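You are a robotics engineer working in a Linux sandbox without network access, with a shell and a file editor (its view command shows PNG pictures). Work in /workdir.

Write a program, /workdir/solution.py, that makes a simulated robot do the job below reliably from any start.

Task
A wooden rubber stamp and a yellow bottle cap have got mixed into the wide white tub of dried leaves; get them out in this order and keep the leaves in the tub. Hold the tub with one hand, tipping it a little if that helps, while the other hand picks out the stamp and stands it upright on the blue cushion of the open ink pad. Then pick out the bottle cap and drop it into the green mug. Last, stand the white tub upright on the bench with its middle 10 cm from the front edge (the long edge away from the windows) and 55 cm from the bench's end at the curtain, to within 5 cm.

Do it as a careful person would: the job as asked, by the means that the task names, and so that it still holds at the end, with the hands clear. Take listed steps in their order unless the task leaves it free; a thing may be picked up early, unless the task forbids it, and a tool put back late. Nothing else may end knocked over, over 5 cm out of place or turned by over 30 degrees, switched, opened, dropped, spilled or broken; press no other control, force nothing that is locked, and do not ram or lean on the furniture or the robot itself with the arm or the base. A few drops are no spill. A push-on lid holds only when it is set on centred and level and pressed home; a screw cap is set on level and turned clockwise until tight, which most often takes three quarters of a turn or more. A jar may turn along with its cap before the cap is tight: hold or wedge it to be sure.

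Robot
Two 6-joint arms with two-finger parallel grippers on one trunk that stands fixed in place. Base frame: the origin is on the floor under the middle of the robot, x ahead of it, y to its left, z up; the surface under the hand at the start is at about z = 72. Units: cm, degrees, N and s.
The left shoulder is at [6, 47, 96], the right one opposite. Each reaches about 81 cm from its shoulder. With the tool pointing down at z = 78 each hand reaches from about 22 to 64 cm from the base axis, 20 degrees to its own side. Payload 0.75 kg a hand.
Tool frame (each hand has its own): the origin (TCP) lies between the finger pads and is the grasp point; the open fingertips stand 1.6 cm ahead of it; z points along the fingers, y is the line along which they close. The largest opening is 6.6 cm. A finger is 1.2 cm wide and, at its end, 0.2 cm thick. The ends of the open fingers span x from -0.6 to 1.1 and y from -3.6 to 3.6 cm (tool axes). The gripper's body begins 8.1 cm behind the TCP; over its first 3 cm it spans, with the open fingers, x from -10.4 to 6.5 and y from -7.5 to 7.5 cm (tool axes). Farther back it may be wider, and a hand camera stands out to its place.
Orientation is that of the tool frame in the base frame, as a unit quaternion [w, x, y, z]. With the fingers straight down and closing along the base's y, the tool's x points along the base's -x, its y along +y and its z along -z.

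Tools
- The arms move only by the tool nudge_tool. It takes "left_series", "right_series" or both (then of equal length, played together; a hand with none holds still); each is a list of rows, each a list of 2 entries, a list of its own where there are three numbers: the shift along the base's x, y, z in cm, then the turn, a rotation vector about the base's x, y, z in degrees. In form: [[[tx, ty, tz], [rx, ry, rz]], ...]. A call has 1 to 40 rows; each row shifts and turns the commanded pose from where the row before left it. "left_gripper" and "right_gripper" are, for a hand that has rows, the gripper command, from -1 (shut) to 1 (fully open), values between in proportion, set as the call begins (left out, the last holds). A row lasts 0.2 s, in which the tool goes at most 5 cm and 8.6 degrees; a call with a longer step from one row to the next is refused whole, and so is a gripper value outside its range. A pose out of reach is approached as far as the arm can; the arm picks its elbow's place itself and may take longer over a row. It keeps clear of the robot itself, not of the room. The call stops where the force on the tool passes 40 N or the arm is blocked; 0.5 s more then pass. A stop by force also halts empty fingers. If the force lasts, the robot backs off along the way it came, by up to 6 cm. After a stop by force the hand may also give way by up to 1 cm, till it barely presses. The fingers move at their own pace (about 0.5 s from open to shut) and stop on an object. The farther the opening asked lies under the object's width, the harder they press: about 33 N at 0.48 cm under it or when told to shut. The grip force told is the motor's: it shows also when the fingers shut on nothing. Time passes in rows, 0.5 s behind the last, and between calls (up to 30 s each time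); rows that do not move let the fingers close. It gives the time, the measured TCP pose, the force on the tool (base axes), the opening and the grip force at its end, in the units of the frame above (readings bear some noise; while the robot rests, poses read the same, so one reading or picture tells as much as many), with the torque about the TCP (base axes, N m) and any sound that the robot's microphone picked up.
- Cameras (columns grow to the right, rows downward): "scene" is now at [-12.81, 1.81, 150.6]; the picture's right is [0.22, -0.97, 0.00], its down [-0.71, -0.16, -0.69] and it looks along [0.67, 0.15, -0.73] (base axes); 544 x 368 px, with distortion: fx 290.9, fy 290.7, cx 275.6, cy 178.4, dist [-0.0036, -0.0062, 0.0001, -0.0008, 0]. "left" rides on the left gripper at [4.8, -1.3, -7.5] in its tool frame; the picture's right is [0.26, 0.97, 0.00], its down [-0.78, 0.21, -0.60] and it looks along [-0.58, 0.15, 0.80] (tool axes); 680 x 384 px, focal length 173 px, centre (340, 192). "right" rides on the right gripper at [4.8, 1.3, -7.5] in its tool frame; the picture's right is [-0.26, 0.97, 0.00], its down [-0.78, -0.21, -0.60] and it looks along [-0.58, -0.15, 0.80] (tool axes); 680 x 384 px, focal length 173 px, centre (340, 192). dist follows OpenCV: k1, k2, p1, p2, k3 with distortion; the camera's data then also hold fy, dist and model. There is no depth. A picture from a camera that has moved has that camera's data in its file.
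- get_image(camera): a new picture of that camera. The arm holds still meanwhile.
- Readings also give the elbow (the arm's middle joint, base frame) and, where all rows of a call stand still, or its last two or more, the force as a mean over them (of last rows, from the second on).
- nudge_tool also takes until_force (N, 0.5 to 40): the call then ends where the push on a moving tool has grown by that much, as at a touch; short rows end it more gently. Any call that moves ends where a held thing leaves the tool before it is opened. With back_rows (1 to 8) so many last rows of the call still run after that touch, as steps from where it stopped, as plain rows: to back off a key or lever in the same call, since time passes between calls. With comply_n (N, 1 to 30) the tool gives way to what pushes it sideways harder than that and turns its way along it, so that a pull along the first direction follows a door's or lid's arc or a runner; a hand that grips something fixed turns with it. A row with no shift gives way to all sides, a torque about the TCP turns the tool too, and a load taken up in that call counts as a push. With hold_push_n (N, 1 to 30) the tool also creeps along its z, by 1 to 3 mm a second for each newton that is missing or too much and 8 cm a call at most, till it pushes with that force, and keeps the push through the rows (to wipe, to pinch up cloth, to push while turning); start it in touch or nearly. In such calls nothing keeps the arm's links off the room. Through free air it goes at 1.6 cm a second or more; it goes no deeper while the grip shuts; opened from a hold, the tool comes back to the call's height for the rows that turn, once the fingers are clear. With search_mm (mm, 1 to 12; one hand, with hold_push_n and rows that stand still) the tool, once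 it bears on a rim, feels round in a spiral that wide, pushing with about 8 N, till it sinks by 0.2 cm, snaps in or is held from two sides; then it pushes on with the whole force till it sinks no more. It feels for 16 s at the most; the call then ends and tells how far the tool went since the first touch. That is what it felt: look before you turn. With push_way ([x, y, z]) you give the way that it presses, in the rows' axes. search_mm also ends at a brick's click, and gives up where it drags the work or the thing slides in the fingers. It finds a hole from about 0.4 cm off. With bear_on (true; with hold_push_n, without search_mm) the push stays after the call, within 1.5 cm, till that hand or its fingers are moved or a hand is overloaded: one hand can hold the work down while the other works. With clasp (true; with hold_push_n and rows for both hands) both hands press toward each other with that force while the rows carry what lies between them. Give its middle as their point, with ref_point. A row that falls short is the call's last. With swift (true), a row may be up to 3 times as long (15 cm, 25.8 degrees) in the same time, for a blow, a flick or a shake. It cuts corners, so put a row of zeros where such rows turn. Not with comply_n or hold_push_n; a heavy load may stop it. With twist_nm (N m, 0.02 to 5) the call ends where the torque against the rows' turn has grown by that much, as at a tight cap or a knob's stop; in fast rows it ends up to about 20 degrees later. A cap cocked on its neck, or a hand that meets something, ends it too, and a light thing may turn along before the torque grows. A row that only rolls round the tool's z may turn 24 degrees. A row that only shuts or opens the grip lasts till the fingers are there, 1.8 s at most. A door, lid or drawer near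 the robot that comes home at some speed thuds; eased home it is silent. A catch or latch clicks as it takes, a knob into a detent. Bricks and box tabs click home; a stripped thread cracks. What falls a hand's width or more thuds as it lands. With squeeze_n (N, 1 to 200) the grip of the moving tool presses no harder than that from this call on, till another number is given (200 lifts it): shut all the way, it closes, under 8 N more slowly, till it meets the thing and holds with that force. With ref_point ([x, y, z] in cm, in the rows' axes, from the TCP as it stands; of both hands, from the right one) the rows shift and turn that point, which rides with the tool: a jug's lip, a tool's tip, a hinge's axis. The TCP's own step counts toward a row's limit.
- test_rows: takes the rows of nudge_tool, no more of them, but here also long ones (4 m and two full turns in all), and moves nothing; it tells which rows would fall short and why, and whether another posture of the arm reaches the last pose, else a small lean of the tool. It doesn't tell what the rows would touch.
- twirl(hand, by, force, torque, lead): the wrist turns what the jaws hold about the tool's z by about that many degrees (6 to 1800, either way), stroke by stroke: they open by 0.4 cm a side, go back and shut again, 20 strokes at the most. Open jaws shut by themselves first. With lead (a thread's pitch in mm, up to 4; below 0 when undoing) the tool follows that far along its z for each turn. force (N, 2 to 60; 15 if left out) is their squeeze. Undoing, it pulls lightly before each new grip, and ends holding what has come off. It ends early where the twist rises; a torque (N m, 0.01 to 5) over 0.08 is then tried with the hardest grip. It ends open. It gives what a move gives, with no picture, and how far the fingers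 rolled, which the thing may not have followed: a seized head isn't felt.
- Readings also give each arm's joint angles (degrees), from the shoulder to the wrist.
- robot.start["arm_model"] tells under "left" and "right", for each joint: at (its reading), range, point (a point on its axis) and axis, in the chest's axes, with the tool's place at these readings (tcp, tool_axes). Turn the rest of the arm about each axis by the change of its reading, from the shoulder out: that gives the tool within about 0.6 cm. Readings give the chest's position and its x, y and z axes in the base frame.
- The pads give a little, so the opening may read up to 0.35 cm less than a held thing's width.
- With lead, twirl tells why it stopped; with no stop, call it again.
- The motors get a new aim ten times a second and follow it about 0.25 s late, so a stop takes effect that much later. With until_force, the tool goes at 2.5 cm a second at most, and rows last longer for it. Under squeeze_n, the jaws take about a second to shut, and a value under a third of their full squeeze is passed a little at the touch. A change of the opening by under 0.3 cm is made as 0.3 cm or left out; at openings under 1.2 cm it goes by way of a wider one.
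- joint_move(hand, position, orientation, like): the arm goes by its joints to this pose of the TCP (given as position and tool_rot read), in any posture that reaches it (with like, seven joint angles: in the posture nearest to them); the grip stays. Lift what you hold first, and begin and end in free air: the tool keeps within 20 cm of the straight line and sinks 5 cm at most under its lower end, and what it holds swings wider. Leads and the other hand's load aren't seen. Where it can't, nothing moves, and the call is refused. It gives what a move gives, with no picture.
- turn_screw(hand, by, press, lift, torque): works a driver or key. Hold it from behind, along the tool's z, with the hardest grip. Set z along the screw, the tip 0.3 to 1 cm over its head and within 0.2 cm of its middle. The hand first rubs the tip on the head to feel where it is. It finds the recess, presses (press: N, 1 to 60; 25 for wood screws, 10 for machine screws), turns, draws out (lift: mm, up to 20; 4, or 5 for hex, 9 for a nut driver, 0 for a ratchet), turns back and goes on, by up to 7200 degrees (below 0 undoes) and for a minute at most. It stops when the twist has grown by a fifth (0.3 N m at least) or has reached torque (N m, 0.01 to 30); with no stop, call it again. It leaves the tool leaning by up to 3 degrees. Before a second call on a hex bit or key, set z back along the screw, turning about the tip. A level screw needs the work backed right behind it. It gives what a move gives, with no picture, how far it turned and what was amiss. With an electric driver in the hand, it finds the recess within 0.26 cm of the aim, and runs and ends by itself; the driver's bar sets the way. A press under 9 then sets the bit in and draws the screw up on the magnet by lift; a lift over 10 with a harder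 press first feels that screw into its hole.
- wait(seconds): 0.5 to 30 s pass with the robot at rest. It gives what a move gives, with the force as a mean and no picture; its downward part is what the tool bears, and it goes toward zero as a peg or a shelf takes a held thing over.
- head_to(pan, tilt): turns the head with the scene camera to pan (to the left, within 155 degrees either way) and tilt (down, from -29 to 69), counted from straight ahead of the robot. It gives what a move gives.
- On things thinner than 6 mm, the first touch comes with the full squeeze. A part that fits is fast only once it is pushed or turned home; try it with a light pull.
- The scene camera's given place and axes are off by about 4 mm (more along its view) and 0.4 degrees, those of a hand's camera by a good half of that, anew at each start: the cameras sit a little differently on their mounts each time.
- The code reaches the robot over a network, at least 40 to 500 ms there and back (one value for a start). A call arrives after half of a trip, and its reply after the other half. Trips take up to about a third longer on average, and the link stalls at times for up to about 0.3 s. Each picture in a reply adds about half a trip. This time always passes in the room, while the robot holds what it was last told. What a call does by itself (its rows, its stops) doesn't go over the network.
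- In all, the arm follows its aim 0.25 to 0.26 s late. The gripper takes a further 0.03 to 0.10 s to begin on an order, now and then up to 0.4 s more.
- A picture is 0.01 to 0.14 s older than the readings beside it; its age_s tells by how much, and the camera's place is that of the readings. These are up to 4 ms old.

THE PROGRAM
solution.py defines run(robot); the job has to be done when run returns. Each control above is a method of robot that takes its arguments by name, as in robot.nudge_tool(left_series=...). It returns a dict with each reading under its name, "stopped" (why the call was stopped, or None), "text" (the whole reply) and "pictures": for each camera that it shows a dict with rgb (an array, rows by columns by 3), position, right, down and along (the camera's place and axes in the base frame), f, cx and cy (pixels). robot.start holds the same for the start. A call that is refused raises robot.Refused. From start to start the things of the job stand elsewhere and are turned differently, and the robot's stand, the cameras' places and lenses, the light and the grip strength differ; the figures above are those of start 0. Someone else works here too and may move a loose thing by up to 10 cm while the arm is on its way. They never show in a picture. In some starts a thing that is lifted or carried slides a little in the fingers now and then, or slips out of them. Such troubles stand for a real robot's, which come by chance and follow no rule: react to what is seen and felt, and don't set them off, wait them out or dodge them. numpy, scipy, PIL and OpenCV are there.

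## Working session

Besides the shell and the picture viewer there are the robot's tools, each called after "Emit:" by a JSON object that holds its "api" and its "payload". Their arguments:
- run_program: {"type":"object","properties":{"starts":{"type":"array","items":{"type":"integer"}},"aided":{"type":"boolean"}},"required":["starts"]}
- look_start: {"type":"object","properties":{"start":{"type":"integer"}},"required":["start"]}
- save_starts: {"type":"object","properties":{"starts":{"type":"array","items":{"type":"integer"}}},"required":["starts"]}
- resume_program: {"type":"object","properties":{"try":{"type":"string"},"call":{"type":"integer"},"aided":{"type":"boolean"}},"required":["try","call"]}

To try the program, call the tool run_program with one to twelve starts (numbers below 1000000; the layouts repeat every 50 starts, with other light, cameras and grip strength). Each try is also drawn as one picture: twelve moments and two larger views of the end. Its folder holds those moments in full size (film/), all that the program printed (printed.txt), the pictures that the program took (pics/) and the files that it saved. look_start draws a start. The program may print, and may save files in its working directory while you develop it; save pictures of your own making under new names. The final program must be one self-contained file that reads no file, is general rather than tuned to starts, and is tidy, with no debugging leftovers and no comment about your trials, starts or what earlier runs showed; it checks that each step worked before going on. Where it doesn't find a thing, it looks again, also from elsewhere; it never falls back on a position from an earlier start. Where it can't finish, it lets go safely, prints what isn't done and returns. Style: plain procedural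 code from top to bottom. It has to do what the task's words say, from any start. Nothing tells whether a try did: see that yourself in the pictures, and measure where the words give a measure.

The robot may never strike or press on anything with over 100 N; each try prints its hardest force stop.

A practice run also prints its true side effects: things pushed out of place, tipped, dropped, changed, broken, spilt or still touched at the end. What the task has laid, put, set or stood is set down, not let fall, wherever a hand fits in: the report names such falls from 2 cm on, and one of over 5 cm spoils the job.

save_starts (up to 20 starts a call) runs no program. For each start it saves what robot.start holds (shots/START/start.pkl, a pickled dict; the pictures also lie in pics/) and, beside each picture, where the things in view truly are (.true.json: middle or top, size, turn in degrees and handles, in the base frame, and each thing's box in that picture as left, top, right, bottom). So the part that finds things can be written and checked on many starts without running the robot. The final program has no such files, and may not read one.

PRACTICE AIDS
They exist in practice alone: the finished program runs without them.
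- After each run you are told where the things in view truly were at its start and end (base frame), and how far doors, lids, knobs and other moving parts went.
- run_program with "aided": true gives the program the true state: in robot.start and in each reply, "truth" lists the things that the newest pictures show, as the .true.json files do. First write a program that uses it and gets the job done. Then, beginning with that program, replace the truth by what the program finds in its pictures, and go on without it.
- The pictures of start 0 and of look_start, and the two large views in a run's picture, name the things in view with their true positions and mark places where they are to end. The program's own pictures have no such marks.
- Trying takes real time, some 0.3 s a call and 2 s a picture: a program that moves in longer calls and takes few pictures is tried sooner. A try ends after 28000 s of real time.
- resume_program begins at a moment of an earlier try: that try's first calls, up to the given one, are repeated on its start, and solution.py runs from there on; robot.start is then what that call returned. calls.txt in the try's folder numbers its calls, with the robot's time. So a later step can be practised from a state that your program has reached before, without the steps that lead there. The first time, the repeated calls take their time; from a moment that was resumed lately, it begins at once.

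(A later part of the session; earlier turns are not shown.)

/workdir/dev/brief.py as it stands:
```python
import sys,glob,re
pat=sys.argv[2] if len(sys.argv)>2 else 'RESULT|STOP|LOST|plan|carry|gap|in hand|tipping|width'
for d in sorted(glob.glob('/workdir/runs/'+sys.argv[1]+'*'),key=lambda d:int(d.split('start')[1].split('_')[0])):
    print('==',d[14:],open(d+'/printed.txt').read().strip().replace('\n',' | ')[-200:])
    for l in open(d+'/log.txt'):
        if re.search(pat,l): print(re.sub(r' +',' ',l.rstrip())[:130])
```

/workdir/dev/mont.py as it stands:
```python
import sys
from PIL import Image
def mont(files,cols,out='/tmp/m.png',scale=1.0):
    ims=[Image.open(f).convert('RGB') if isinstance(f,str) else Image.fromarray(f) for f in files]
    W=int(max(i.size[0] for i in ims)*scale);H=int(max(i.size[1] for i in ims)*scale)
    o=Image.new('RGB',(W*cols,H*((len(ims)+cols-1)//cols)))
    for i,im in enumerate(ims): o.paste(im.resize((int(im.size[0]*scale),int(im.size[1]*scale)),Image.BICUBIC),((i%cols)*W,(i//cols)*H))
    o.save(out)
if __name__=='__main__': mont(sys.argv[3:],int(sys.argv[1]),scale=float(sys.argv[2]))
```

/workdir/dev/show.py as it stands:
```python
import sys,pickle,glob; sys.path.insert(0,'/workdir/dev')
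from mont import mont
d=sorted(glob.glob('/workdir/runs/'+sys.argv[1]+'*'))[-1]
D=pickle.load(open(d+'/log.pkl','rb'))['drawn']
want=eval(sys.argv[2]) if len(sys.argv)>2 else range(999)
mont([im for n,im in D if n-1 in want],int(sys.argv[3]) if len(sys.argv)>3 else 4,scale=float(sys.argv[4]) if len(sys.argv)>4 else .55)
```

Emit:
{"api": "run_program", "payload": {"starts": [32,33,34,35,36,37,38,39]}}

```text
start 32: the program ran to its end; ended at 318 s after 173 calls; force stops 0; side effects: none; picture: runs/037_start32/film.png
truly, at the start (base frame, cm): leaf tub middle [44.6, 1.1, 74.8], turned -90.0 degrees; rubber stamp middle [45.6, 1.3, 76.3], turned -89.0 degrees; pad top [40.6, 18.9, 73.4], turned -122.0 degrees; lid middle [42.3, 1.0, 73.0], turned -90.0 degrees; mug middle [34.4, -20.5, 76.7], turned -48.0 degrees; packing bench top [58.5, -11.0, 72.0], turned -90.0 degrees; ink pad middle [43.7, 17.0, 72.8], turned -122.0 degrees; crimping iron jaw middle [60.1, 5.7, 73.5], turned to 16.0 degrees (shut 16.0, open 0.0); leaf sack middle [72.7, -25.7, 90.8], turned -90.0 degrees; unsealed tea bag middle [59.9, 21.3, 72.5], its own corners [[62.1, 25.3, 72.6], [56.7, 24.6, 72.6], [57.7, 17.6, 72.5], [63.1, 18.4, 72.5]], 100% lying open; mini crimping iron middle [63.2, 3.8, 73.5], turned 93.0 degrees
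truly, at the end (base frame, cm): leaf tub middle [34.4, 0.0, 74.8], turned 176.0 degrees; rubber stamp middle [40.5, 18.2, 77.3], turned -123.0 degrees; pad top [40.7, 18.9, 73.4], turned -122.0 degrees; mug middle [34.4, -20.5, 76.7], turned -48.0 degrees; packing bench top [58.5, -11.0, 72.0], turned -90.0 degrees; ink pad middle [43.7, 17.0, 72.8], turned -122.0 degrees; dried leaf middle [64.5, 44.8, 72.4], turned 15.0 degrees; crimping iron cord middle [65.2, -39.0, 72.9]; unsealed tea bag middle [59.9, 21.3, 72.5], its own corners [[62.1, 25.3, 72.6], [56.7, 24.6, 72.6], [57.7, 17.6, 72.5], [63.1, 18.4, 72.5]], 100% lying open; leaf sack middle [72.7, -25.7, 90.8], turned -90.0 degrees
truly, parts that move: crimping iron jaw turns from 16 (shut) to 0 (open) degrees: 16 at the start, 16 to 16 on the way, 16 at the end; scale lid turns from 0 (shut) to 180 (open) degrees: 180 at the start, 180 to 180 on the way, 180 at the end; scale power key slides from 0 (shut) to 2 (open) mm: -0 at the start, -0 to -0 on the way, -0 at the end; scale tare key slides from 0 (shut) to 2 (open) mm: -0 at the start, -0 to -0 on the way, -0 at the end; crimping iron switch slides from 0 (shut) to 7 (open) mm: 7 at the start, 7 to 7 on the way, 7 at the end
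Done: the stamp is on the cushion, the cap in the mug and the tub at its place.
time 318.1 pictures 44

start 33: the program ran to its end; ended at 550 s after 268 calls; force stops 0; side effects: none; picture: runs/037_start33/film.png
truly, at the start (base frame, cm): leaf tub middle [44.6, 6.1, 74.8], turned -90.0 degrees; rubber stamp middle [45.6, 6.3, 76.3], turned -89.0 degrees; pad top [32.6, 17.6, 73.4], turned 6.0 degrees; lid middle [42.3, 6.0, 73.0], turned -90.0 degrees; mug middle [41.1, -8.3, 76.7], turned 11.0 degrees; packing bench top [58.5, -6.0, 72.0], turned -90.0 degrees; ink pad middle [32.2, 21.2, 72.8], turned 6.0 degrees; leaf sack middle [72.7, -20.7, 90.8], turned -90.0 degrees
truly, at the end (base frame, cm): leaf tub middle [31.2, -2.2, 74.8], turned -49.0 degrees; rubber stamp middle [32.5, 17.5, 77.3], turned -174.0 degrees; pad top [32.6, 17.6, 73.4], turned 6.0 degrees; lid middle [86.0, -42.8, 73.5], turned 154.0 degrees; mug middle [41.1, -8.3, 76.7], turned 11.0 degrees; packing bench top [58.5, -6.0, 72.0], turned -90.0 degrees; ink pad middle [32.2, 21.2, 72.8], turned 6.0 degrees; unsealed tea bag middle [59.9, 26.3, 72.5], its own corners [[62.1, 30.3, 72.6], [56.7, 29.6, 72.6], [57.7, 22.7, 72.5], [63.1, 23.4, 72.5]], 100% lying open; crimping iron cord middle [65.3, -34.0, 72.9]
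truly, parts that move: crimping iron jaw turns from 16 (shut) to 0 (open) degrees: 16 at the start, 16 to 16 on the way, 16 at the end; scale lid turns from 0 (shut) to 180 (open) degrees: 180 at the start, 180 to 180 on the way, 180 at the end; crimping iron switch slides from 0 (shut) to 7 (open) mm: 7 at the start, 7 to 7 on the way, 7 at the end; scale power key slides from 0 (shut) to 2 (open) mm: -0 at the start, -0 to -0 on the way, -0 at the end; scale tare key slides from 0 (shut) to 2 (open) mm: -0 at the start, -0 to -0 on the way, -0 at the end
Stopped, since the cap was not found. Not done: drop the cap into the mug; stand the tub at its place; check that the stamp still stands.
time 550.1 pictures 67

start 34: the program ran to its end; ended at 332 s after 188 calls; force stops 1, the hardest at 40 N; side effects: none; picture: runs/037_start34/film.png
truly, at the start (base frame, cm): leaf tub middle [44.6, 1.1, 74.8], turned -90.0 degrees; rubber stamp middle [45.6, 1.3, 76.3], turned -89.0 degrees; pad top [33.7, 30.6, 73.4], turned -54.0 degrees; lid middle [42.3, 1.0, 73.0], turned -90.0 degrees; mug middle [43.9, -29.9, 76.7], turned -170.0 degrees; packing bench top [58.5, -11.0, 72.0], turned -90.0 degrees; ink pad middle [36.6, 32.7, 72.8], turned -54.0 degrees; leaf sack middle [72.7, -25.7, 90.8], turned -90.0 degrees; crimping iron jaw middle [60.1, 5.7, 73.5], turned to 16.0 degrees (shut 16.0, open 0.0); mini crimping iron middle [63.2, 3.8, 73.5], turned 93.0 degrees; unsealed tea bag middle [59.9, 21.3, 72.5], its own corners [[62.1, 25.3, 72.6], [56.7, 24.6, 72.6], [57.7, 17.6, 72.5], [63.1, 18.4, 72.5]], 100% lying open; crimping iron cord middle [65.2, -39.0, 72.9]
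truly, at the end (base frame, cm): leaf tub middle [32.4, 0.2, 74.8], turned -163.0 degrees; rubber stamp middle [33.8, 29.9, 77.3], turned 134.0 degrees; pad top [33.7, 30.6, 73.4], turned -54.0 degrees; mug middle [43.9, -29.9, 76.7], turned -170.0 degrees; packing bench top [58.5, -11.0, 72.0], turned -90.0 degrees; ink pad middle [36.6, 32.7, 72.8], turned -54.0 degrees; crimping iron cord middle [65.2, -39.0, 72.9]; unsealed tea bag middle [59.9, 21.3, 72.5], its own corners [[62.1, 25.3, 72.6], [56.7, 24.6, 72.6], [57.7, 17.6, 72.5], [63.1, 18.4, 72.5]], 100% lying open
truly, parts that move: crimping iron jaw turns from 16 (shut) to 0 (open) degrees: 16 at the start, 16 to 16 on the way, 16 at the end; scale lid turns from 0 (shut) to 180 (open) degrees: 180 at the start, 180 to 180 on the way, 180 at the end; scale power key slides from 0 (shut) to 2 (open) mm: -0 at the start, -0 to -0 on the way, -0 at the end; scale tare key slides from 0 (shut) to 2 (open) mm: -0 at the start, -0 to -0 on the way, -0 at the end; crimping iron switch slides from 0 (shut) to 7 (open) mm: 7 at the start, 7 to 7 on the way, 7 at the end
Done: the stamp is on the cushion, the cap in the mug and the tub at its place.
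time 332.3 pictures 48

start 35: the program ran to its end; ended at 303 s after 168 calls; force stops 0; side effects: none; picture: runs/037_start35/film.png
truly, at the start (base frame, cm): leaf tub middle [44.6, 1.1, 74.8], turned -90.0 degrees; rubber stamp middle [45.6, 1.3, 76.3], turned -89.0 degrees; pad top [42.8, 27.9, 73.4], turned 112.0 degrees; lid middle [42.3, 1.0, 73.0], turned -90.0 degrees; mug middle [42.4, -17.3, 76.7], turned 101.0 degrees; packing bench top [58.5, -11.0, 72.0], turned -90.0 degrees; ink pad middle [39.4, 26.5, 72.8], turned 112.0 degrees; crimping iron jaw middle [60.1, 5.7, 73.5], turned to 16.0 degrees (shut 16.0, open 0.0); unsealed tea bag middle [59.9, 21.3, 72.5], its own corners [[62.1, 25.3, 72.6], [56.7, 24.6, 72.6], [57.7, 17.7, 72.5], [63.1, 18.4, 72.5]], 100% lying open; mini crimping iron middle [63.2, 3.8, 73.5], turned 93.0 degrees; leaf sack middle [72.7, -25.7, 90.8], turned -90.0 degrees
truly, at the end (base frame, cm): leaf tub middle [32.8, -0.1, 74.8], turned -176.0 degrees; rubber stamp middle [42.6, 28.1, 77.3], turned -67.0 degrees; pad top [42.8, 27.9, 73.4], turned 112.0 degrees; mug middle [46.1, -8.2, 76.7], turned 97.0 degrees; ink pad middle [39.4, 26.5, 72.8], turned 112.0 degrees; crimping iron cord middle [65.3, -39.0, 72.9]; unsealed tea bag middle [59.9, 21.3, 72.5], its own corners [[62.1, 25.3, 72.6], [56.7, 24.6, 72.6], [57.7, 17.7, 72.5], [63.1, 18.4, 72.5]], 100% lying open
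truly, parts that move: crimping iron jaw turns from 16 (shut) to 0 (open) degrees: 16 at the start, 16 to 16 on the way, 16 at the end; scale lid turns from 0 (shut) to 180 (open) degrees: 180 at the start, 180 to 180 on the way, 180 at the end; scale power key slides from 0 (shut) to 2 (open) mm: -0 at the start, -0 to -0 on the way, -0 at the end; scale tare key slides from 0 (shut) to 2 (open) mm: -0 at the start, -0 to -0 on the way, -0 at the end; crimping iron switch slides from 0 (shut) to 7 (open) mm: 7 at the start, 7 to 7 on the way, 7 at the end
Done: the stamp is on the cushion, the cap in the mug and the tub at its place.
time 302.4 pictures 44

start 36: the program ran to its end; ended at 347 s after 186 calls; force stops 0; side effects: none; picture: runs/037_start36/film.png
truly, at the start (base frame, cm): leaf tub middle [44.6, 1.1, 74.8], turned -90.0 degrees; rubber stamp middle [45.6, 1.3, 76.3], turned -89.0 degrees; pad top [33.2, 23.4, 73.4], turned 24.0 degrees; lid middle [42.3, 1.0, 73.0], turned -90.0 degrees; mug middle [29.6, -24.9, 76.7], turned 159.0 degrees; packing bench top [58.5, -11.0, 72.0], turned -90.0 degrees; ink pad middle [31.7, 26.7, 72.8], turned 24.0 degrees; crimping iron jaw middle [60.1, 5.7, 73.5], turned to 16.0 degrees (shut 16.0, open 0.0); unsealed tea bag middle [59.9, 21.3, 72.5], its own corners [[62.1, 25.3, 72.6], [56.7, 24.6, 72.6], [57.7, 17.6, 72.5], [63.1, 18.4, 72.5]], 100% lying open; mini crimping iron middle [63.2, 3.8, 73.5], turned 93.0 degrees
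truly, at the end (base frame, cm): leaf tub middle [34.5, -1.3, 74.8], turned 174.0 degrees; rubber stamp middle [33.2, 23.6, 77.3], turned -152.0 degrees; pad top [33.2, 23.4, 73.4], turned 24.0 degrees; mug middle [29.6, -24.9, 76.7], turned 159.0 degrees; packing bench top [58.5, -11.0, 72.0], turned -90.0 degrees; ink pad middle [31.7, 26.7, 72.8], turned 24.0 degrees; unsealed tea bag middle [59.9, 21.3, 72.5], its own corners [[62.1, 25.3, 72.6], [56.7, 24.6, 72.6], [57.7, 17.6, 72.5], [63.1, 18.4, 72.5]], 100% lying open; crimping iron cord middle [65.2, -39.0, 72.9]
truly, parts that move: crimping iron jaw turns from 16 (shut) to 0 (open) degrees: 16 at the start, 16 to 16 on the way, 16 at the end; scale lid turns from 0 (shut) to 180 (open) degrees: 180 at the start, 180 to 180 on the way, 180 at the end; crimping iron switch slides from 0 (shut) to 7 (open) mm: 7 at the start, 7 to 7 on the way, 7 at the end; scale power key slides from 0 (shut) to 2 (open) mm: -0 at the start, -0 to -0 on the way, -0 at the end; scale tare key slides from 0 (shut) to 2 (open) mm: -0 at the start, -0 to -0 on the way, -0 at the end
Done: the stamp is on the cushion, the cap in the mug and the tub at its place.
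time 347.1 pictures 48

start 37: the program ran to its end; ended at 381 s after 211 calls; force stops 0; side effects: none; picture: runs/037_start37/film.png
truly, at the start (base frame, cm): leaf tub middle [49.6, 1.1, 74.8], turned -90.0 degrees; rubber stamp middle [50.6, 1.3, 76.3], turned -89.0 degrees; pad top [43.5, 17.4, 73.4], turned 102.0 degrees; lid middle [47.3, 1.0, 73.0], turned -90.0 degrees; mug middle [44.4, -23.4, 76.7], turned 74.0 degrees; packing bench top [63.5, -11.0, 72.0], turned -90.0 degrees; ink pad middle [39.9, 16.7, 72.8], turned 102.0 degrees
truly, at the end (base frame, cm): leaf tub middle [38.7, 0.5, 74.8], turned -56.0 degrees; rubber stamp middle [43.9, 17.3, 77.3], turned -77.0 degrees; pad top [43.5, 17.4, 73.4], turned 102.0 degrees; mug middle [44.4, -23.4, 76.7], turned 74.0 degrees; packing bench top [63.5, -11.0, 72.0], turned -90.0 degrees; ink pad middle [40.0, 16.7, 72.8], turned 102.0 degrees
truly, parts that move: crimping iron jaw turns from 16 (shut) to 0 (open) degrees: 16 at the start, 16 to 16 on the way, 16 at the end; scale lid turns from 0 (shut) to 180 (open) degrees: 180 at the start, 180 to 180 on the way, 180 at the end; scale power key slides from 0 (shut) to 2 (open) mm: -0 at the start, -0 to -0 on the way, -0 at the end; scale tare key slides from 0 (shut) to 2 (open) mm: -0 at the start, -0 to -0 on the way, -0 at the end; crimping iron switch slides from 0 (shut) to 7 (open) mm: 7 at the start, 7 to 7 on the way, 7 at the end
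Done: the stamp is on the cushion, the cap in the mug and the tub at its place.
time 381.2 pictures 51

start 38: the program ran to its end; ended at 357 s after 208 calls; force stops 0; side effects: none; picture: runs/037_start38/film.png
truly, at the start (base frame, cm): leaf tub middle [44.6, -3.9, 74.8], turned -90.0 degrees; rubber stamp middle [45.6, -3.7, 76.3], turned -89.0 degrees; pad top [42.0, 26.5, 73.4], turned 172.0 degrees; lid middle [42.3, -4.0, 73.0], turned -90.0 degrees; mug middle [44.0, -21.4, 76.7], turned -164.0 degrees; packing bench top [58.5, -16.0, 72.0], turned -90.0 degrees; ink pad middle [41.5, 22.9, 72.8], turned 172.0 degrees; leaf sack middle [72.7, -30.7, 90.8], turned -90.0 degrees
truly, at the end (base frame, cm): leaf tub middle [32.8, -4.2, 74.8], turned 160.0 degrees; rubber stamp middle [42.5, 26.5, 77.3], turned -18.0 degrees; pad top [42.0, 26.5, 73.4], turned 172.0 degrees; mug middle [45.9, -14.6, 76.7], turned -169.0 degrees; ink pad middle [41.5, 22.9, 72.8], turned 172.0 degrees; crimping iron cord middle [65.2, -44.0, 72.9]; leaf sack middle [72.7, -30.7, 90.8], turned -90.0 degrees; unsealed tea bag middle [59.9, 16.3, 72.5], its own corners [[62.1, 20.3, 72.6], [56.7, 19.6, 72.6], [57.7, 12.6, 72.5], [63.1, 13.4, 72.5]], 100% lying open
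truly, parts that move: crimping iron jaw turns from 16 (shut) to 0 (open) degrees: 16 at the start, 16 to 16 on the way, 16 at the end; scale lid turns from 0 (shut) to 180 (open) degrees: 180 at the start, 180 to 180 on the way, 180 at the end; crimping iron switch slides from 0 (shut) to 7 (open) mm: 7 at the start, 7 to 7 on the way, 7 at the end; scale power key slides from 0 (shut) to 2 (open) mm: -0 at the start, -0 to -0 on the way, -0 at the end; scale tare key slides from 0 (shut) to 2 (open) mm: -0 at the start, -0 to -0 on the way, -0 at the end
Done: the stamp is on the cushion, the cap in the mug and the tub at its place.
time 356.7 pictures 51

start 39: the program ran to its end; ended at 423 s after 210 calls; force stops 0; side effects: none; picture: runs/037_start39/film.png
truly, at the start (base frame, cm): leaf tub middle [44.6, 1.1, 74.8], turned -90.0 degrees; rubber stamp middle [45.6, 1.3, 76.3], turned -89.0 degrees; pad top [31.8, 16.5, 73.4], turned -33.0 degrees; lid middle [42.3, 1.0, 73.0], turned -90.0 degrees; mug middle [38.1, -19.8, 76.7], turned 39.0 degrees; packing bench top [58.5, -11.0, 72.0], turned -90.0 degrees; ink pad middle [33.8, 19.5, 72.8], turned -33.0 degrees; crimping iron jaw middle [60.1, 5.7, 73.5], turned to 16.0 degrees (shut 16.0, open 0.0)
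truly, at the end (base frame, cm): leaf tub middle [32.9, 0.4, 74.8], turned 127.0 degrees; rubber stamp middle [31.8, 16.2, 77.3], turned -34.0 degrees; pad top [31.8, 16.5, 73.4], turned -33.0 degrees; mug middle [38.1, -19.8, 76.7], turned 39.0 degrees; packing bench top [58.5, -11.0, 72.0], turned -90.0 degrees; ink pad middle [33.8, 19.5, 72.8], turned -33.0 degrees; dried leaf middle [64.5, 44.8, 72.4], turned 15.0 degrees; unsealed tea bag middle [59.9, 21.3, 72.5], its own corners [[62.1, 25.3, 72.6], [56.7, 24.6, 72.6], [57.7, 17.6, 72.5], [63.1, 18.4, 72.5]], 100% lying open; crimping iron cord middle [65.2, -39.0, 72.9]; leaf sack middle [72.7, -25.7, 90.8], turned -90.0 degrees
truly, parts that move: crimping iron jaw turns from 16 (shut) to 0 (open) degrees: 16 at the start, 16 to 16 on the way, 16 at the end; scale lid turns from 0 (shut) to 180 (open) degrees: 180 at the start, 180 to 180 on the way, 180 at the end; scale power key slides from 0 (shut) to 2 (open) mm: -0 at the start, -0 to -0 on the way, -0 at the end; scale tare key slides from 0 (shut) to 2 (open) mm: -0 at the start, -0 to -0 on the way, -0 at the end; crimping iron switch slides from 0 (shut) to 7 (open) mm: 7 at the start, 7 to 7 on the way, 7 at the end
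Done: the stamp is on the cushion, the cap in the mug and the tub at its place.
time 422.6 pictures 51
```

```bash
cd /workdir && grep -v "   move \|learn" runs/037_start33/log.txt | cut -c1-220 | sed -n '1,400p' | awk '$1>130' | head -150
```

```text
143.3    in hand [-0.24 -0.05 -0.38] [-3.04 0.89 -4.09] 0.97 width 2.52
143.3    glance pad [1.36 7.05 5.38 -0.13] 0.50
143.3    bend left [5.01 -3.42 -2.62 -0.30 -1.54 1.01] 0.02
149.4    see left pad pic 19 [-0.26 0.35 -0.42] share 0.74
153.0    in hand [0.17 -0.02 -0.29] [-1.63 6.27 1.97] 0.97 width 2.52
155.7    in hand [-0.23 0.05 0.20] [-0.28 -4.22 -0.09] 0.96 width 2.52
160.9    fingers left 6.60 -> 6.60 0.00 None
164.3    fingers right 2.80 -> 2.83 0.00 None
175.3    bend left [4.46 -2.49 -0.45 -1.64 -2.89 -1.17] 0.02
177.9    see left pad pic 22 [0.19 0.17 -0.22] share 0.74
177.9    stamp up [32.4 17.1 79.6] 6.60 share 0.84 score 640.2 | fallen [28.0 16.7 80.7] 42.4 0.72 593.0
177.9 RESULT stamp [-0.14 -0.02 6.20] 1.05 0.00
197.0    see right tub pic 23 [0.39 0.13 -0.04] share 0.90
197.0    cap [38.7 8.99 73.2] from tub [-1.73 1.98] share 0.68 score 269.7
197.0 plan cap True 17.5 [-38.4 34.0 0.15 0.50 4.58 58.0 0.72 0.00 0.00 0.00]
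197.0 plan moved cap 5.87 [0.06 29.8 0.16 -0.16 -25.8 -54.0 0.63 1.24 -4.46 -84.7]
203.6    see right tub pic 24 [0.05 -0.00 -0.01] share 0.97
203.6    cap [38.7 8.99 73.3] from tub [-1.80 2.01] share 0.67 score 272.4
203.6 plan cap True 17.5 [-38.3 34.0 0.29 0.50 3.89 58.0 0.79 0.00 0.00 0.00]
203.6 plan moved cap 5.19 [2.17 29.2 0.41 0.04 -24.6 -52.1 0.88 1.10 -4.39 -87.8]
210.3    see right tub pic 25 [-0.02 0.03 -0.02] share 0.98
210.3    cap [38.8 9.09 73.4] from tub [-1.68 2.12] share 0.65 score 263.6
210.3 plan cap True 17.1 [-38.7 34.0 0.30 0.43 4.50 57.8 0.72 0.00 0.00 0.00]
210.3 plan moved cap 6.07 [-0.01 29.8 0.76 -0.10 -16.2 -47.1 0.28 -0.08 -1.59 -85.9]
217.0    see right tub pic 26 [0.03 0.03 0.01] share 0.96
217.0    cap [38.8 9.51 73.8] from tub [-1.66 2.53] share 0.83 score 376.9
217.0 plan cap True 17.8 [-39.5 34.0 0.25 0.50 -1.37 55.7 0.67 0.00 0.00 0.00]
217.0 plan moved cap 2.67 [-0.70 31.4 0.31 0.12 -24.3 -48.8 0.78 1.01 -4.43 -74.6]
217.0 carry hand=left grip=[-166.8 0.04 0.76] end=[41.5 2.55] yaw=-74.7 bow=-0.03 price=0.00
230.7    fingers left 2.80 -> 2.80 0.10 None
230.7 survey tub [40.9 6.57 77.6] share 0.96
230.7 survey mug [39.4 -9.11 81.5] share 1.00
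230.7 survey pad [32.6 16.8 73.4] share 0.74
230.7    glance tub [-0.74 -3.53 11.2 -0.74] 0.78
238.8    see left tub pic 28 [0.30 -0.23 0.41] share 0.96
241.2    see left tub pic 29 [0.13 -0.03 0.08] share 0.79
245.8    pinch [-166.8 0.04 0.76] off [0.06 0.27 0.15]
247.2    fingers left 2.35 -> 2.40 0.10 None
248.4    fingers left 1.80 -> 1.80 0.10 None
249.6    fingers left 1.25 -> 1.30 0.10 None
251.7    fingers left 0 -> 0.28 3.70 None
252.9    fingers left 0 -> 0.20 33.2 None
265.8    width 0.20
267.2    fingers left 2.80 -> 2.80 0.00 None
277.0 survey tub [41.3 2.61 77.6] share 0.99
277.0 survey mug [39.4 -9.10 81.5] share 1.00
277.0 survey pad [32.6 16.8 73.4] share 0.74
284.5    see right tub pic 33 [-0.30 -0.35 -0.07] share 0.83
284.5    cap [39.7 0.18 73.4] from tub [-1.59 -2.19] share 0.83 score 407.7
284.5 plan cap True 35.4 [33.7 0.00 0.21 -0.46 -14.9 52.3 0.24 0.00 0.00 0.00]
284.5 plan moved cap 6.08 [2.55 19.1 0.56 0.20 -21.2 -55.9 0.30 -10.2 -5.23 150.0]
290.5    see right tub pic 34 [0.02 -0.15 0.18] share 0.96
290.5    cap [39.6 0.09 73.3] from tub [-1.60 -2.17] share 0.87 score 424.4
290.5 plan cap True 35.6 [33.7 0.98 0.00 -0.45 -2.64 44.4 0.63 0.00 0.00 0.00]
290.5 plan moved cap 6.43 [-0.72 29.1 0.39 0.24 -22.0 -51.6 0.94 -10.6 -5.49 145.8]
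296.5    see right tub pic 35 [-0.02 -0.07 -0.08] share 0.95
296.5    cap [39.6 0.06 73.4] from tub [-1.61 -2.20] share 0.84 score 411.9
296.5 plan cap False 8.50 [140.9 8.49 0.60 0.12 38.5 -7.50 0.16 0.00 0.00 0.00]
296.5 plan moved cap 2.11 [-84.0 26.0 0.31 -0.25 -80.2 0.69 0.55 -0.58 0.17 -78.5]
296.5 carry hand=left grip=[-91.0 3.76 0.58] end=[40.7 2.42] yaw=-78.4 bow=-0.45 price=0.00
307.2    fingers left 2.80 -> 2.80 0.10 None
307.2 survey tub [41.2 2.31 77.6] share 1.00
307.2 survey mug [39.4 -9.10 81.5] share 1.00
307.2 survey pad [32.6 16.8 73.4] share 0.74
307.2    glance tub [-1.00 -2.58 10.9 -1.90] 0.75
315.9    see left tub pic 37 [-0.53 0.41 -0.05] share 0.95
318.3    see left tub pic 38 [0.05 0.02 0.05] share 0.76
323.1    pinch [-91.0 3.76 0.58] off [-0.17 0.03 0.17]
324.4    fingers left 2.35 -> 2.40 0.10 None
325.9    fingers left 1.80 -> 1.80 0.10 None
327.2    fingers left 1.25 -> 1.20 0.10 None
328.9    fingers left 0 -> 0.40 12.5 None
330.1    fingers left 0 -> 0.40 12.9 None
342.1    width 0.35
343.5    fingers left 2.80 -> 2.75 0.10 None
353.5 survey tub [40.8 2.87 77.6] share 0.97
353.5 survey mug [39.4 -9.10 81.5] share 0.99
353.5 survey pad [32.6 16.8 73.4] share 0.74
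361.0    see right tub pic 42 [-0.06 0.36 -0.03] share 0.93
361.0    cap [38.0 3.03 73.4] from tub [-2.69 0.29] share 0.85 score 392.8
361.0 plan cap False 5.50 [-97.8 18.1 0.46 -0.44 -9.71 5.03 0.71 0.00 0.00 0.00]
361.0 plan moved cap 2.11 [-0.07 28.0 0.40 -0.02 79.5 -2.83 0.12 -0.22 -0.56 -115.1]
361.0 carry hand=left grip=[-1.08 7.60 0.53] end=[40.6 2.20] yaw=-115.2 bow=0.13 price=0.01
372.6    fingers left 2.80 -> 2.75 0.00 None
372.6 survey tub [40.8 2.88 77.6] share 0.99
372.6 survey mug [39.4 -9.10 81.5] share 1.00
372.6 survey pad [32.6 16.8 73.4] share 0.74
372.6    glance tub [-0.36 -1.97 10.9 -0.89] 0.70
381.1    see left tub pic 44 [-0.25 0.24 -0.04] share 0.98
383.5    see left tub pic 45 [0.01 -0.02 0.00] share 0.78
388.1    pinch [-1.08 7.60 0.53] off [-0.09 0.08 0.17]
389.3    fingers left 2.35 -> 2.35 0.00 None
390.5    fingers left 1.80 -> 1.85 0.10 None
391.7    fingers left 1.25 -> 1.25 0.10 None
393.3    fingers left 0 -> 0.30 2.80 None
394.5    fingers left 0 -> 0.20 32.6 None
410.1    width 0.20
411.5    fingers left 2.80 -> 2.80 0.00 None
422.5 survey tub [41.1 2.73 77.6] share 0.96
422.5 survey mug [39.4 -9.10 81.5] share 0.99
422.5 survey pad [32.5 16.8 73.4] share 0.74
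429.6    see right tub pic 49 [0.19 0.75 0.07] share 0.92
429.6    cap [40.8 3.97 73.1] from tub [-0.12 1.18] share 0.69 score 256.1
429.6 plan cap False 7.54 [-28.0 17.7 0.16 -0.41 -167.7 9.26 0.36 0.00 0.00 0.00]
429.6 plan moved cap 3.52 [-11.9 10.7 0.07 0.01 112.4 7.06 0.97 -10.3 -6.08 -73.2]
429.6 carry hand=left grip=[66.6 2.63 0.87] end=[30.1 -2.89] yaw=-73.2 bow=-1.76 price=0.23
440.3    fingers left 2.80 -> 2.80 0.10 None
440.3 survey tub [41.1 2.73 77.6] share 0.99
440.3 survey mug [39.4 -9.10 81.5] share 1.00
440.3 survey pad [32.6 16.8 73.4] share 0.74
440.3    glance tub [-2.49 -1.95 11.2 -0.73] 0.76
447.1    see left tub pic 51 [0.13 0.03 0.04] share 0.99
449.5    see left tub pic 52 [0.01 -0.04 -0.01] share 0.77
455.3    pinch [66.6 2.63 0.87] off [0.04 0.29 -0.13]
456.5    fingers left 2.35 -> 2.30 0.00 None
457.7    fingers left 1.80 -> 1.80 0.10 None
458.9    fingers left 1.25 -> 1.20 0.00 None
461.0    fingers left 0 -> 0.30 3.40 None
462.2    fingers left 0 -> 0.20 33.5 None
474.7    width 0.20
476.1    fingers left 2.80 -> 2.80 0.10 None
487.5 survey tub [30.8 -2.73 77.6] share 0.95
487.5 survey mug [39.4 -9.10 81.5] share 1.00
487.5 survey pad [32.5 16.8 73.4] share 0.74
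494.4    see right tub pic 56 [0.49 0.09 0.02] share 0.92
494.4    cap [33.1 -3.62 73.5] from tub [2.70 -0.71] share 0.93 score 412.8
494.4 plan cap False 0.26 [0.00 14.5 0.03 0.01 130.9 -5.54 0.65 0.00 0.00 0.00]
496.8    fingers right 4.05 -> 4.03 0.00 None
500.8    see right tub pic 57 [-0.01 0.69 -0.07] share 0.63
500.8    refit cap [0.03 -0.14 0.13] share 0.94
500.8 replan cap 0.03 [0.01 14.6 0.28 0.01 63.6 -1.85 0.86 0.00 0.00 0.00]
503.3    see right tub pic 58 [-0.00 0.04 0.00] share 0.58
503.3    refit cap [-0.00 0.06 -0.05] share 0.94
508.6    gap 32.5 off [-0.09 0.17 -0.04]
510.8    fingers right 0 -> 3.15 11.8 None
517.0    see right mug pic 61 [-0.34 0.10 -0.01] share 0.91
521.1    see right mug pic 62 [-0.06 -0.01 0.06] share 0.65
523.1    fingers right 4.65 -> 4.65 0.10 None
527.4    see right mug pic 63 [0.04 -0.05 0.07] share 0.97
527.4 RESULT cap in mug 0.00
534.5 survey tub [31.1 -2.82 77.6] share 0.95
534.5 survey mug [39.4 -9.10 81.5] share 0.97
534.5 survey pad [32.6 16.8 73.4] share 0.73
534.5 patches cap [[[23.8 -52.0 73.5] 0.00] [[23.8 -52.0 73.5] 0.00] [[23.8 -52.0 73.5] 0.00]]
541.1    see right tub pic 65 [0.14 -0.98 -0.08] share 0.79
541.1    cap [26.5 -6.76 74.8] from tub [-4.00 -4.00] share 0.00 score -20.8
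544.1    see right mug pic 66 [-0.22 0.43 0.05] share 0.90
544.1 RESULT cap in mug 0.00
```

```bash
cd /workdir && python dev/brief.py 037 "RESULT|STOP|LOST|gap|plan|carry" | cut -c1-200
```

```text
== 037_start32 Done: the stamp is on the cushion, the cap in the mug and the tub at its place. | time 318.1 pictures 44
 20.1 RESULT stamp [12.6 13.6 5.20] 34.7 0.00
 20.1 plan stamp True 0.70 [-0.89 38.0 13.5 0.00 0.30 0.02 -0.09 -140.7 -31.6 0.83 0.00 0.00]
 58.1 replan stamp 2.27 [1.64 34.6 18.1 0.00 0.30 0.09 0.22 -285.1 51.1 0.32 0.00 0.00]
 63.5 gap 1.01 off [0.21 -0.12 0.03]
109.8 RESULT stamp [0.79 0.18 6.20] -0.42 0.00
126.3 plan cap True 51.5 [-40.0 23.4 0.92 0.42 -1.70 56.4 0.64 0.00 0.00 0.00]
126.3 plan moved cap 0.61 [4.31 21.2 0.90 -0.15 -12.1 -49.4 0.44 -4.20 -6.64 -70.3]
126.3 carry hand=right grip=[-139.4 -4.35 0.42] end=[40.5 -5.86] yaw=-70.3 bow=0.01 price=0.00
177.4 plan cap True 0.15 [2.39 18.1 0.62 0.01 -16.7 -57.3 0.21 0.00 0.00 0.00]
216.7 replan cap 0.69 [8.86 16.7 0.81 -0.09 -69.8 9.86 0.33 0.00 0.00 0.00]
228.7 gap 1.16 off [0.50 0.06 -0.31]
258.0 RESULT cap in mug 0.80
265.0 RESULT tub [6.15 -5.59] goal [34.0 0.08]
265.0 carry hand=right grip=[-8.92 0.02 0.64] end=[34.0 0.08] yaw=0.10 bow=0.00 price=0.00
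308.7 RESULT tub [-0.03 -0.03] goal [34.0 0.08]
313.0 RESULT stamp [0.68 0.26 6.20] -0.71 0.00
== 037_start33 Stopped, since the cap was not found. Not done: drop the cap into the mug; stand the tub at its place; check that the stamp still stands. | time 550.1 pictures 67
 18.7 RESULT stamp [11.4 -12.6 5.20] 83.6 0.00
 18.7 plan stamp True 2.45 [-10.7 45.2 0.32 0.00 0.30 0.84 4.65 -65.1 26.6 0.55 0.00 0.00]
 18.7 plan moved stamp 1.12 [-25.9 32.7 -8.88 0.00 0.30 0.53 1.78 -88.4 46.8 0.36 -4.10 1.25]
 18.7 carry hand=left grip=[165.8 1.65 0.26] end=[40.3 6.65] yaw=-0.07 bow=0.17 price=0.00
 72.5 RESULT stamp [7.23 -10.5 5.20] 82.8 0.00
 72.5 plan stamp True 1.20 [153.3 32.8 -8.24 0.00 0.30 0.43 4.56 -87.8 45.6 0.30 0.00 0.00]
115.7 replan stamp 1.14 [150.4 32.4 -12.5 0.00 0.30 0.39 0.86 -206.3 -35.4 0.20 0.00 0.00]
123.6 gap 2.39 off [0.02 -0.31 0.62]
177.9 RESULT stamp [-0.14 -0.02 6.20] 1.05 0.00
197.0 plan cap True 17.5 [-38.4 34.0 0.15 0.50 4.58 58.0 0.72 0.00 0.00 0.00]
197.0 plan moved cap 5.87 [0.06 29.8 0.16 -0.16 -25.8 -54.0 0.63 1.24 -4.46 -84.7]
203.6 plan cap True 17.5 [-38.3 34.0 0.29 0.50 3.89 58.0 0.79 0.00 0.00 0.00]
203.6 plan moved cap 5.19 [2.17 29.2 0.41 0.04 -24.6 -52.1 0.88 1.10 -4.39 -87.8]
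210.3 plan cap True 17.1 [-38.7 34.0 0.30 0.43 4.50 57.8 0.72 0.00 0.00 0.00]
210.3 plan moved cap 6.07 [-0.01 29.8 0.76 -0.10 -16.2 -47.1 0.28 -0.08 -1.59 -85.9]
217.0 plan cap True 17.8 [-39.5 34.0 0.25 0.50 -1.37 55.7 0.67 0.00 0.00 0.00]
217.0 plan moved cap 2.67 [-0.70 31.4 0.31 0.12 -24.3 -48.8 0.78 1.01 -4.43 -74.6]
217.0 carry hand=left grip=[-166.8 0.04 0.76] end=[41.5 2.55] yaw=-74.7 bow=-0.03 price=0.00
284.5 plan cap True 35.4 [33.7 0.00 0.21 -0.46 -14.9 52.3 0.24 0.00 0.00 0.00]
284.5 plan moved cap 6.08 [2.55 19.1 0.56 0.20 -21.2 -55.9 0.30 -10.2 -5.23 150.0]
290.5 plan cap True 35.6 [33.7 0.98 0.00 -0.45 -2.64 44.4 0.63 0.00 0.00 0.00]
290.5 plan moved cap 6.43 [-0.72 29.1 0.39 0.24 -22.0 -51.6 0.94 -10.6 -5.49 145.8]
296.5 plan cap False 8.50 [140.9 8.49 0.60 0.12 38.5 -7.50 0.16 0.00 0.00 0.00]
296.5 plan moved cap 2.11 [-84.0 26.0 0.31 -0.25 -80.2 0.69 0.55 -0.58 0.17 -78.5]
296.5 carry hand=left grip=[-91.0 3.76 0.58] end=[40.7 2.42] yaw=-78.4 bow=-0.45 price=0.00
361.0 plan cap False 5.50 [-97.8 18.1 0.46 -0.44 -9.71 5.03 0.71 0.00 0.00 0.00]
361.0 plan moved cap 2.11 [-0.07 28.0 0.40 -0.02 79.5 -2.83 0.12 -0.22 -0.56 -115.1]
361.0 carry hand=left grip=[-1.08 7.60 0.53] end=[40.6 2.20] yaw=-115.2 bow=0.13 price=0.01
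429.6 plan cap False 7.54 [-28.0 17.7 0.16 -0.41 -167.7 9.26 0.36 0.00 0.00 0.00]
429.6 plan moved cap 3.52 [-11.9 10.7 0.07 0.01 112.4 7.06 0.97 -10.3 -6.08 -73.2]
429.6 carry hand=left grip=[66.6 2.63 0.87] end=[30.1 -2.89] yaw=-73.2 bow=-1.76 price=0.23
494.4 plan cap False 0.26 [0.00 14.5 0.03 0.01 130.9 -5.54 0.65 0.00 0.00 0.00]
500.8 replan cap 0.03 [0.01 14.6 0.28 0.01 63.6 -1.85 0.86 0.00 0.00 0.00]
508.6 gap 32.5 off [-0.09 0.17 -0.04]
527.4 RESULT cap in mug 0.00
544.1 RESULT cap in mug 0.00
== 037_start34 Done: the stamp is on the cushion, the cap in the mug and the tub at its place. | time 332.3 pictures 48
 17.2 RESULT stamp [30.8 -7.61 5.20] -35.6 0.00
 17.2 plan stamp True 1.99 [-175.4 40.8 18.7 0.00 0.30 0.10 -1.04 -145.0 -34.9 0.83 0.00 0.00]
 17.2 plan moved stamp 0.67 [156.1 33.9 18.0 0.00 0.30 0.73 -0.12 -164.6 -40.4 0.71 -2.98 5.41]
 17.2 carry hand=left grip=[131.8 0.78 0.41] end=[42.2 6.45] yaw=0.01 bow=0.08 price=0.00
 38.6 STOPPED left stopped in row 3 (left hand): the force on the tool passed its limit at 40 N (the readings are from after the s
 53.8 RESULT stamp [32.3 -7.28 5.20] -33.1 0.00
 53.8 plan stamp True 2.36 [11.3 40.5 31.5 0.00 0.30 0.98 0.61 -153.5 -44.8 0.55 0.00 0.00]
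 92.5 replan stamp 2.08 [11.0 39.5 33.6 0.00 0.30 0.67 0.02 -149.7 -30.8 0.15 0.00 0.00]
 97.2 gap 1.75 off [0.16 0.01 0.10]
147.6 RESULT stamp [0.56 -0.34 6.20] 8.18 0.00
162.0 plan cap True 73.4 [18.8 0.00 0.26 -0.49 -22.3 57.9 0.83 0.00 0.00 0.00]
162.0 plan moved cap 0.47 [-0.01 23.7 0.97 -0.01 -16.8 -51.2 0.77 -6.20 -5.49 -81.5]
162.0 carry hand=right grip=[-120.0 -0.07 0.34] end=[39.8 -5.31] yaw=-81.5 bow=-0.12 price=0.00
212.0 plan cap True 0.17 [0.03 20.3 0.93 -0.04 -18.0 -55.2 0.20 0.00 0.00 0.00]
246.4 replan cap 0.17 [0.00 20.6 0.69 -0.02 -6.19 -7.74 0.92 0.00 0.00 0.00]
254.8 gap 1.26 off [0.16 -0.04 -0.15]
282.3 RESULT cap in mug 0.58
289.2 RESULT tub [6.46 -4.80] goal [33.5 -0.13]
289.2 carry hand=right grip=[-54.9 -0.03 0.90] end=[33.5 -0.13] yaw=-0.02 bow=0.02 price=0.00
325.2 RESULT tub [0.05 0.16] goal [33.5 -0.13]
328.3 RESULT stamp [0.49 -0.32 6.20] 8.01 0.00
== 037_start35 Done: the stamp is on the cushion, the cap in the mug and the tub at its place. | time 302.4 pictures 44
 18.1 RESULT stamp [-26.0 7.65 5.20] -20.1 0.00
 18.1 plan stamp True 1.17 [1.05 36.4 12.6 0.00 0.30 0.98 0.10 -91.2 51.2 0.11 0.00 0.00]
 58.0 replan stamp 0.71 [1.77 36.9 12.8 0.00 0.30 0.71 -0.43 -177.7 2.72 0.79 0.00 0.00]
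 62.8 gap 1.83 off [0.01 0.02 0.14]
113.7 RESULT stamp [0.33 0.06 6.20] 1.01 0.00
128.8 plan cap True 74.2 [39.7 0.00 0.29 -0.50 -33.5 46.3 0.25 0.00 0.00 0.00]
128.8 plan moved cap 1.15 [4.47 19.6 0.76 0.13 -17.6 -55.7 0.39 -11.8 -8.01 -83.5]
128.8 carry hand=right grip=[-146.3 -4.40 0.31] end=[32.9 -6.66] yaw=-83.5 bow=-0.49 price=0.01
175.8 plan cap True 0.47 [14.7 19.5 0.53 0.04 -7.39 -51.5 0.10 0.00 0.00 0.00]
212.1 replan cap 0.83 [11.0 22.1 0.94 -0.05 -142.9 5.88 0.48 0.00 0.00 0.00]
221.1 gap 0.96 off [-0.01 -0.11 0.14]
246.8 RESULT cap in mug 0.45
255.3 RESULT tub [-0.72 -7.98] goal [33.3 0.99]
255.3 carry hand=right grip=[13.4 -0.02 0.69] end=[33.3 0.99] yaw=-0.13 bow=0.01 price=0.00
293.6 RESULT tub [0.11 0.10] goal [33.3 0.99]
298.0 RESULT stamp [0.38 0.13 6.20] 1.11 0.00
== 037_start36 Done: the stamp is on the cushion, the cap in the mug and the tub at its place. | time 347.1 pictures 48
 18.4 RESULT stamp [2.41 -25.1 5.20] 70.1 0.00
 18.4 plan stamp True 1.24 [3.14 32.7 11.5 0.00 0.30 0.92 3.27 -143.6 -35.8 0.74 0.00 0.00]
 55.5 replan stamp 0.80 [4.22 32.3 10.9 0.00 0.30 0.62 2.29 -174.6 -3.08 0.31 0.00 0.00]
 60.6 gap 1.77 off [0.03 -0.08 -0.01]
105.4 RESULT stamp [-0.00 0.22 6.20] 5.78 0.00
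121.3 plan cap True 79.7 [15.9 0.00 0.05 -0.50 -45.0 49.1 0.11 0.00 0.00 0.00]
121.3 plan moved cap 0.39 [0.03 23.5 0.97 0.00 -19.8 -56.9 0.34 -4.37 -6.88 -88.6]
121.3 carry hand=right grip=[-118.0 -2.52 0.04] end=[40.2 -5.27] yaw=-88.8 bow=0.27 price=0.00
157.0 plan cap True 67.3 [19.8 0.00 0.39 -0.49 -28.0 50.4 0.99 0.00 0.00 0.00]
157.0 plan moved cap 0.66 [0.16 23.2 0.72 0.14 -15.7 -49.4 0.16 -3.32 -7.20 -83.1]
157.0 carry hand=right grip=[-123.6 0.18 0.28] end=[41.0 -6.06] yaw=-83.2 bow=-0.01 price=0.00
210.5 plan cap True 0.15 [0.00 22.5 0.89 -0.00 -18.9 -55.5 0.34 0.00 0.00 0.00]
249.1 replan cap 0.06 [-0.38 21.2 0.66 0.00 -13.1 4.54 0.23 0.00 0.00 0.00]
255.4 gap 1.32 off [-0.05 -0.15 0.05]
286.0 RESULT cap in mug 0.76
292.5 RESULT tub [7.10 -5.76] goal [33.8 -0.41]
292.5 carry hand=right grip=[-26.1 -0.02 0.39] end=[33.8 -0.40] yaw=0.10 bow=-0.01 price=0.00
338.8 RESULT tub [0.09 0.02] goal [33.8 -0.41]
342.5 RESULT stamp [0.14 0.32 6.20] 4.38 0.00
== 037_start37 Done: the stamp is on the cushion, the cap in the mug and the tub at its place. | time 381.2 pictures 51
 20.6 RESULT stamp [-17.6 -3.61 5.20] -8.30 0.00
 20.6 plan stamp True 2.30 [12.8 46.7 10.0 0.00 0.30 0.69 -1.57 -83.5 51.5 0.30 0.00 0.00]
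 20.6 plan moved stamp 0.67 [-18.1 39.3 15.5 0.00 0.30 0.86 0.32 -167.3 -35.0 0.87 -5.63 4.80]
 20.6 carry hand=left grip=[117.1 -7.72 0.65] end=[44.3 6.60] yaw=-0.00 bow=0.06 price=0.02
 71.9 RESULT stamp [-11.4 0.95 5.20] -9.14 0.00
 71.9 plan stamp True 0.62 [-19.8 36.2 15.3 0.00 0.30 0.94 0.13 -168.1 -39.8 0.99 0.00 0.00]
114.0 replan stamp 0.18 [-20.5 34.4 17.3 0.00 0.30 0.68 -0.11 -54.2 -3.17 0.07 0.00 0.00]
119.2 gap 2.11 off [-0.03 0.10 -0.00]
163.3 RESULT stamp [-0.33 -0.30 6.20] -2.09 0.00
182.4 plan cap True 14.2 [-177.4 33.8 0.67 0.18 124.7 -40.4 0.85 0.00 0.00 0.00]
182.4 plan moved cap 1.23 [-180.0 11.0 0.65 -0.26 163.4 -56.8 0.19 -6.15 -14.2 22.9]
182.4 carry hand=left grip=[133.1 10.6 0.02] end=[38.4 -6.89] yaw=22.7 bow=2.56 price=0.06
242.8 plan cap True 0.68 [32.1 11.5 0.82 0.02 12.2 -54.9 0.16 0.00 0.00 0.00]
280.9 replan cap 0.73 [45.7 11.4 0.95 -0.18 -122.4 1.02 0.90 0.00 0.00 0.00]
290.3 gap 0.80 off [0.27 -0.08 -0.10]
318.7 RESULT cap in mug 0.86
326.9 RESULT tub [-0.54 -7.96] goal [38.7 1.02]
326.9 carry hand=right grip=[-95.9 0.05 0.70] end=[38.7 1.02] yaw=0.11 bow=0.03 price=0.00
370.8 RESULT tub [0.22 0.33] goal [38.7 1.02]
375.1 RESULT stamp [-0.26 -0.38 6.20] 0.87 0.00
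== 037_start38 Done: the stamp is on the cushion, the cap in the mug and the tub at its place. | time 356.7 pictures 51
 28.2 RESULT stamp [-7.75 29.9 5.20] -81.3 0.00
 28.2 plan stamp True 2.71 [14.2 37.4 19.6 0.00 0.30 0.62 4.35 -83.4 51.8 0.25 0.00 0.00]
 28.2 plan moved stamp 1.12 [-58.3 29.4 -6.35 0.00 0.30 0.74 -6.00 -167.2 -51.3 0.74 -8.97 9.29]
 28.2 carry hand=right grip=[-125.5 -0.22 0.73] end=[35.2 5.95] yaw=-0.03 bow=-0.02 price=0.00
 78.0 RESULT stamp [2.67 22.2 5.20] -79.4 0.00
 78.0 plan stamp True 1.02 [-46.4 44.2 3.62 0.00 0.30 0.76 -4.51 -168.3 -52.9 0.50 0.00 0.00]
115.4 replan stamp 0.66 [-45.6 44.2 3.56 0.00 0.30 0.86 -4.76 -79.3 35.1 0.70 0.00 0.00]
120.8 gap 1.85 off [0.06 -0.13 0.18]
166.8 RESULT stamp [-0.42 0.08 6.20] -12.2 0.00
181.2 plan cap True 52.7 [-37.9 0.00 0.58 -0.17 -31.8 52.3 0.09 0.00 0.00 0.00]
181.2 plan moved cap 1.57 [-0.01 24.3 0.53 -0.19 -10.7 -42.6 0.12 -3.61 -2.34 -108.2]
181.2 carry hand=left grip=[136.1 0.19 0.18] end=[31.5 3.73] yaw=-108.2 bow=0.16 price=0.00
238.9 plan cap True 1.92 [-0.03 19.4 0.65 -0.24 -11.2 -44.6 0.12 0.00 0.00 0.00]
276.5 replan cap 3.04 [13.9 17.6 0.55 -0.10 103.6 -9.99 0.36 0.00 0.00 0.00]
284.5 gap 0.71 off [0.44 0.06 -0.21]
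308.1 RESULT cap in mug 0.84
315.6 RESULT tub [-0.97 8.07] goal [32.5 -3.95]
315.6 carry hand=left grip=[-179.3 -0.03 0.31] end=[32.5 -3.95] yaw=0.12 bow=-0.01 price=0.00
349.4 RESULT tub [-0.03 -0.04] goal [32.5 -3.95]
352.8 RESULT stamp [-0.44 -0.03 6.20] -10.5 0.00
== 037_start39 Done: the stamp is on the cushion, the cap in the mug and the tub at its place. | time 422.6 pictures 51
 20.2 RESULT stamp [20.0 -5.39 5.20] -56.2 0.00
 20.2 plan stamp True 2.82 [5.80 36.3 -7.91 0.00 0.30 0.64 8.12 -142.7 -37.3 0.30 0.00 0.00]
 20.2 plan moved stamp 1.43 [-55.5 22.2 -13.6 0.00 0.30 0.03 -0.80 -95.3 42.5 0.27 -6.51 4.90]
 20.2 carry hand=left grip=[127.8 0.14 0.93] end=[38.5 6.24] yaw=-0.00 bow=0.06 price=0.00
 74.1 RESULT stamp [12.0 -4.70 5.20] -51.9 0.00
 74.1 plan stamp True 0.81 [-56.7 21.4 6.82 0.00 0.30 0.25 -1.88 -95.2 45.0 0.41 0.00 0.00]
123.7 replan stamp 0.39 [-56.9 20.7 5.17 0.00 0.30 0.40 -1.45 -244.7 6.45 0.20 0.00 0.00]
131.9 gap 1.69 off [-0.03 0.06 0.19]
182.1 RESULT stamp [0.05 -0.45 6.20] -3.09 0.00
197.3 plan cap True 109.7 [-27.8 12.4 0.98 0.47 -42.7 -52.8 0.36 0.00 0.00 0.00]
197.3 plan moved cap 1.36 [-1.69 24.5 0.88 -0.17 -18.1 -49.9 0.44 2.03 -8.43 -150.0]
197.3 carry hand=left grip=[-130.9 3.64 0.90] end=[40.8 -1.77] yaw=-145.3 bow=3.40 price=0.58
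274.8 plan cap True 1.23 [-4.39 22.3 0.57 -0.24 -20.5 -52.6 0.32 0.00 0.00 0.00]
320.0 replan cap 1.54 [1.86 23.4 0.54 -0.07 -120.9 5.66 0.64 0.00 0.00 0.00]
327.7 gap 1.04 off [-0.16 -0.06 0.04]
357.6 RESULT cap in mug 0.67
368.4 RESULT tub [8.08 -1.65] goal [33.2 0.30]
368.4 carry hand=left grip=[-118.9 -0.01 0.16] end=[33.2 0.30] yaw=-0.15 bow=0.00 price=0.00
410.4 RESULT tub [-0.20 -0.01] goal [33.2 0.30]
416.0 RESULT stamp [0.16 -0.31 6.20] -1.03 0.00
```

```bash
cd /workdir && python dev/show.py 037_start33 "[56,57,58,59,60,61,62,63,64]" 3 0.75; tail -42 runs/037_start33/calls.txt | cut -c1-260
```

```text
227 473.5 s nudge_tool
228 474.7 s nudge_tool
229 476.1 s nudge_tool
230 477.9 s nudge_tool
231 486.3 s nudge_tool
232 487.5 s nudge_tool
233 487.8 s get_image
234 493.0 s nudge_tool
235 494.4 s nudge_tool
236 494.7 s get_image
237 496.8 s nudge_tool
238 500.8 s nudge_tool
239 501.1 s get_image
240 503.3 s nudge_tool
241 503.6 s get_image
242 506.2 s nudge_tool
243 507.4 s nudge_tool
244 508.6 s nudge_tool
245 508.9 s get_image
246 510.8 s nudge_tool
247 514.1 s nudge_tool
248 514.4 s get_image
249 517.0 s nudge_tool
250 517.3 s get_image
251 519.9 s nudge_tool
252 521.1 s nudge_tool
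253 521.4 s get_image
254 523.1 s nudge_tool
255 525.2 s nudge_tool
256 527.4 s nudge_tool
257 527.7 s get_image
258 532.0 s nudge_tool
259 533.1 s nudge_tool
260 534.5 s head_to
261 534.7 s get_image
262 539.9 s nudge_tool
263 541.1 s nudge_tool
264 541.4 s get_image
265 544.1 s nudge_tool
266 544.5 s get_image
267 548.9 s nudge_tool
268 550.1 s nudge_tool
```

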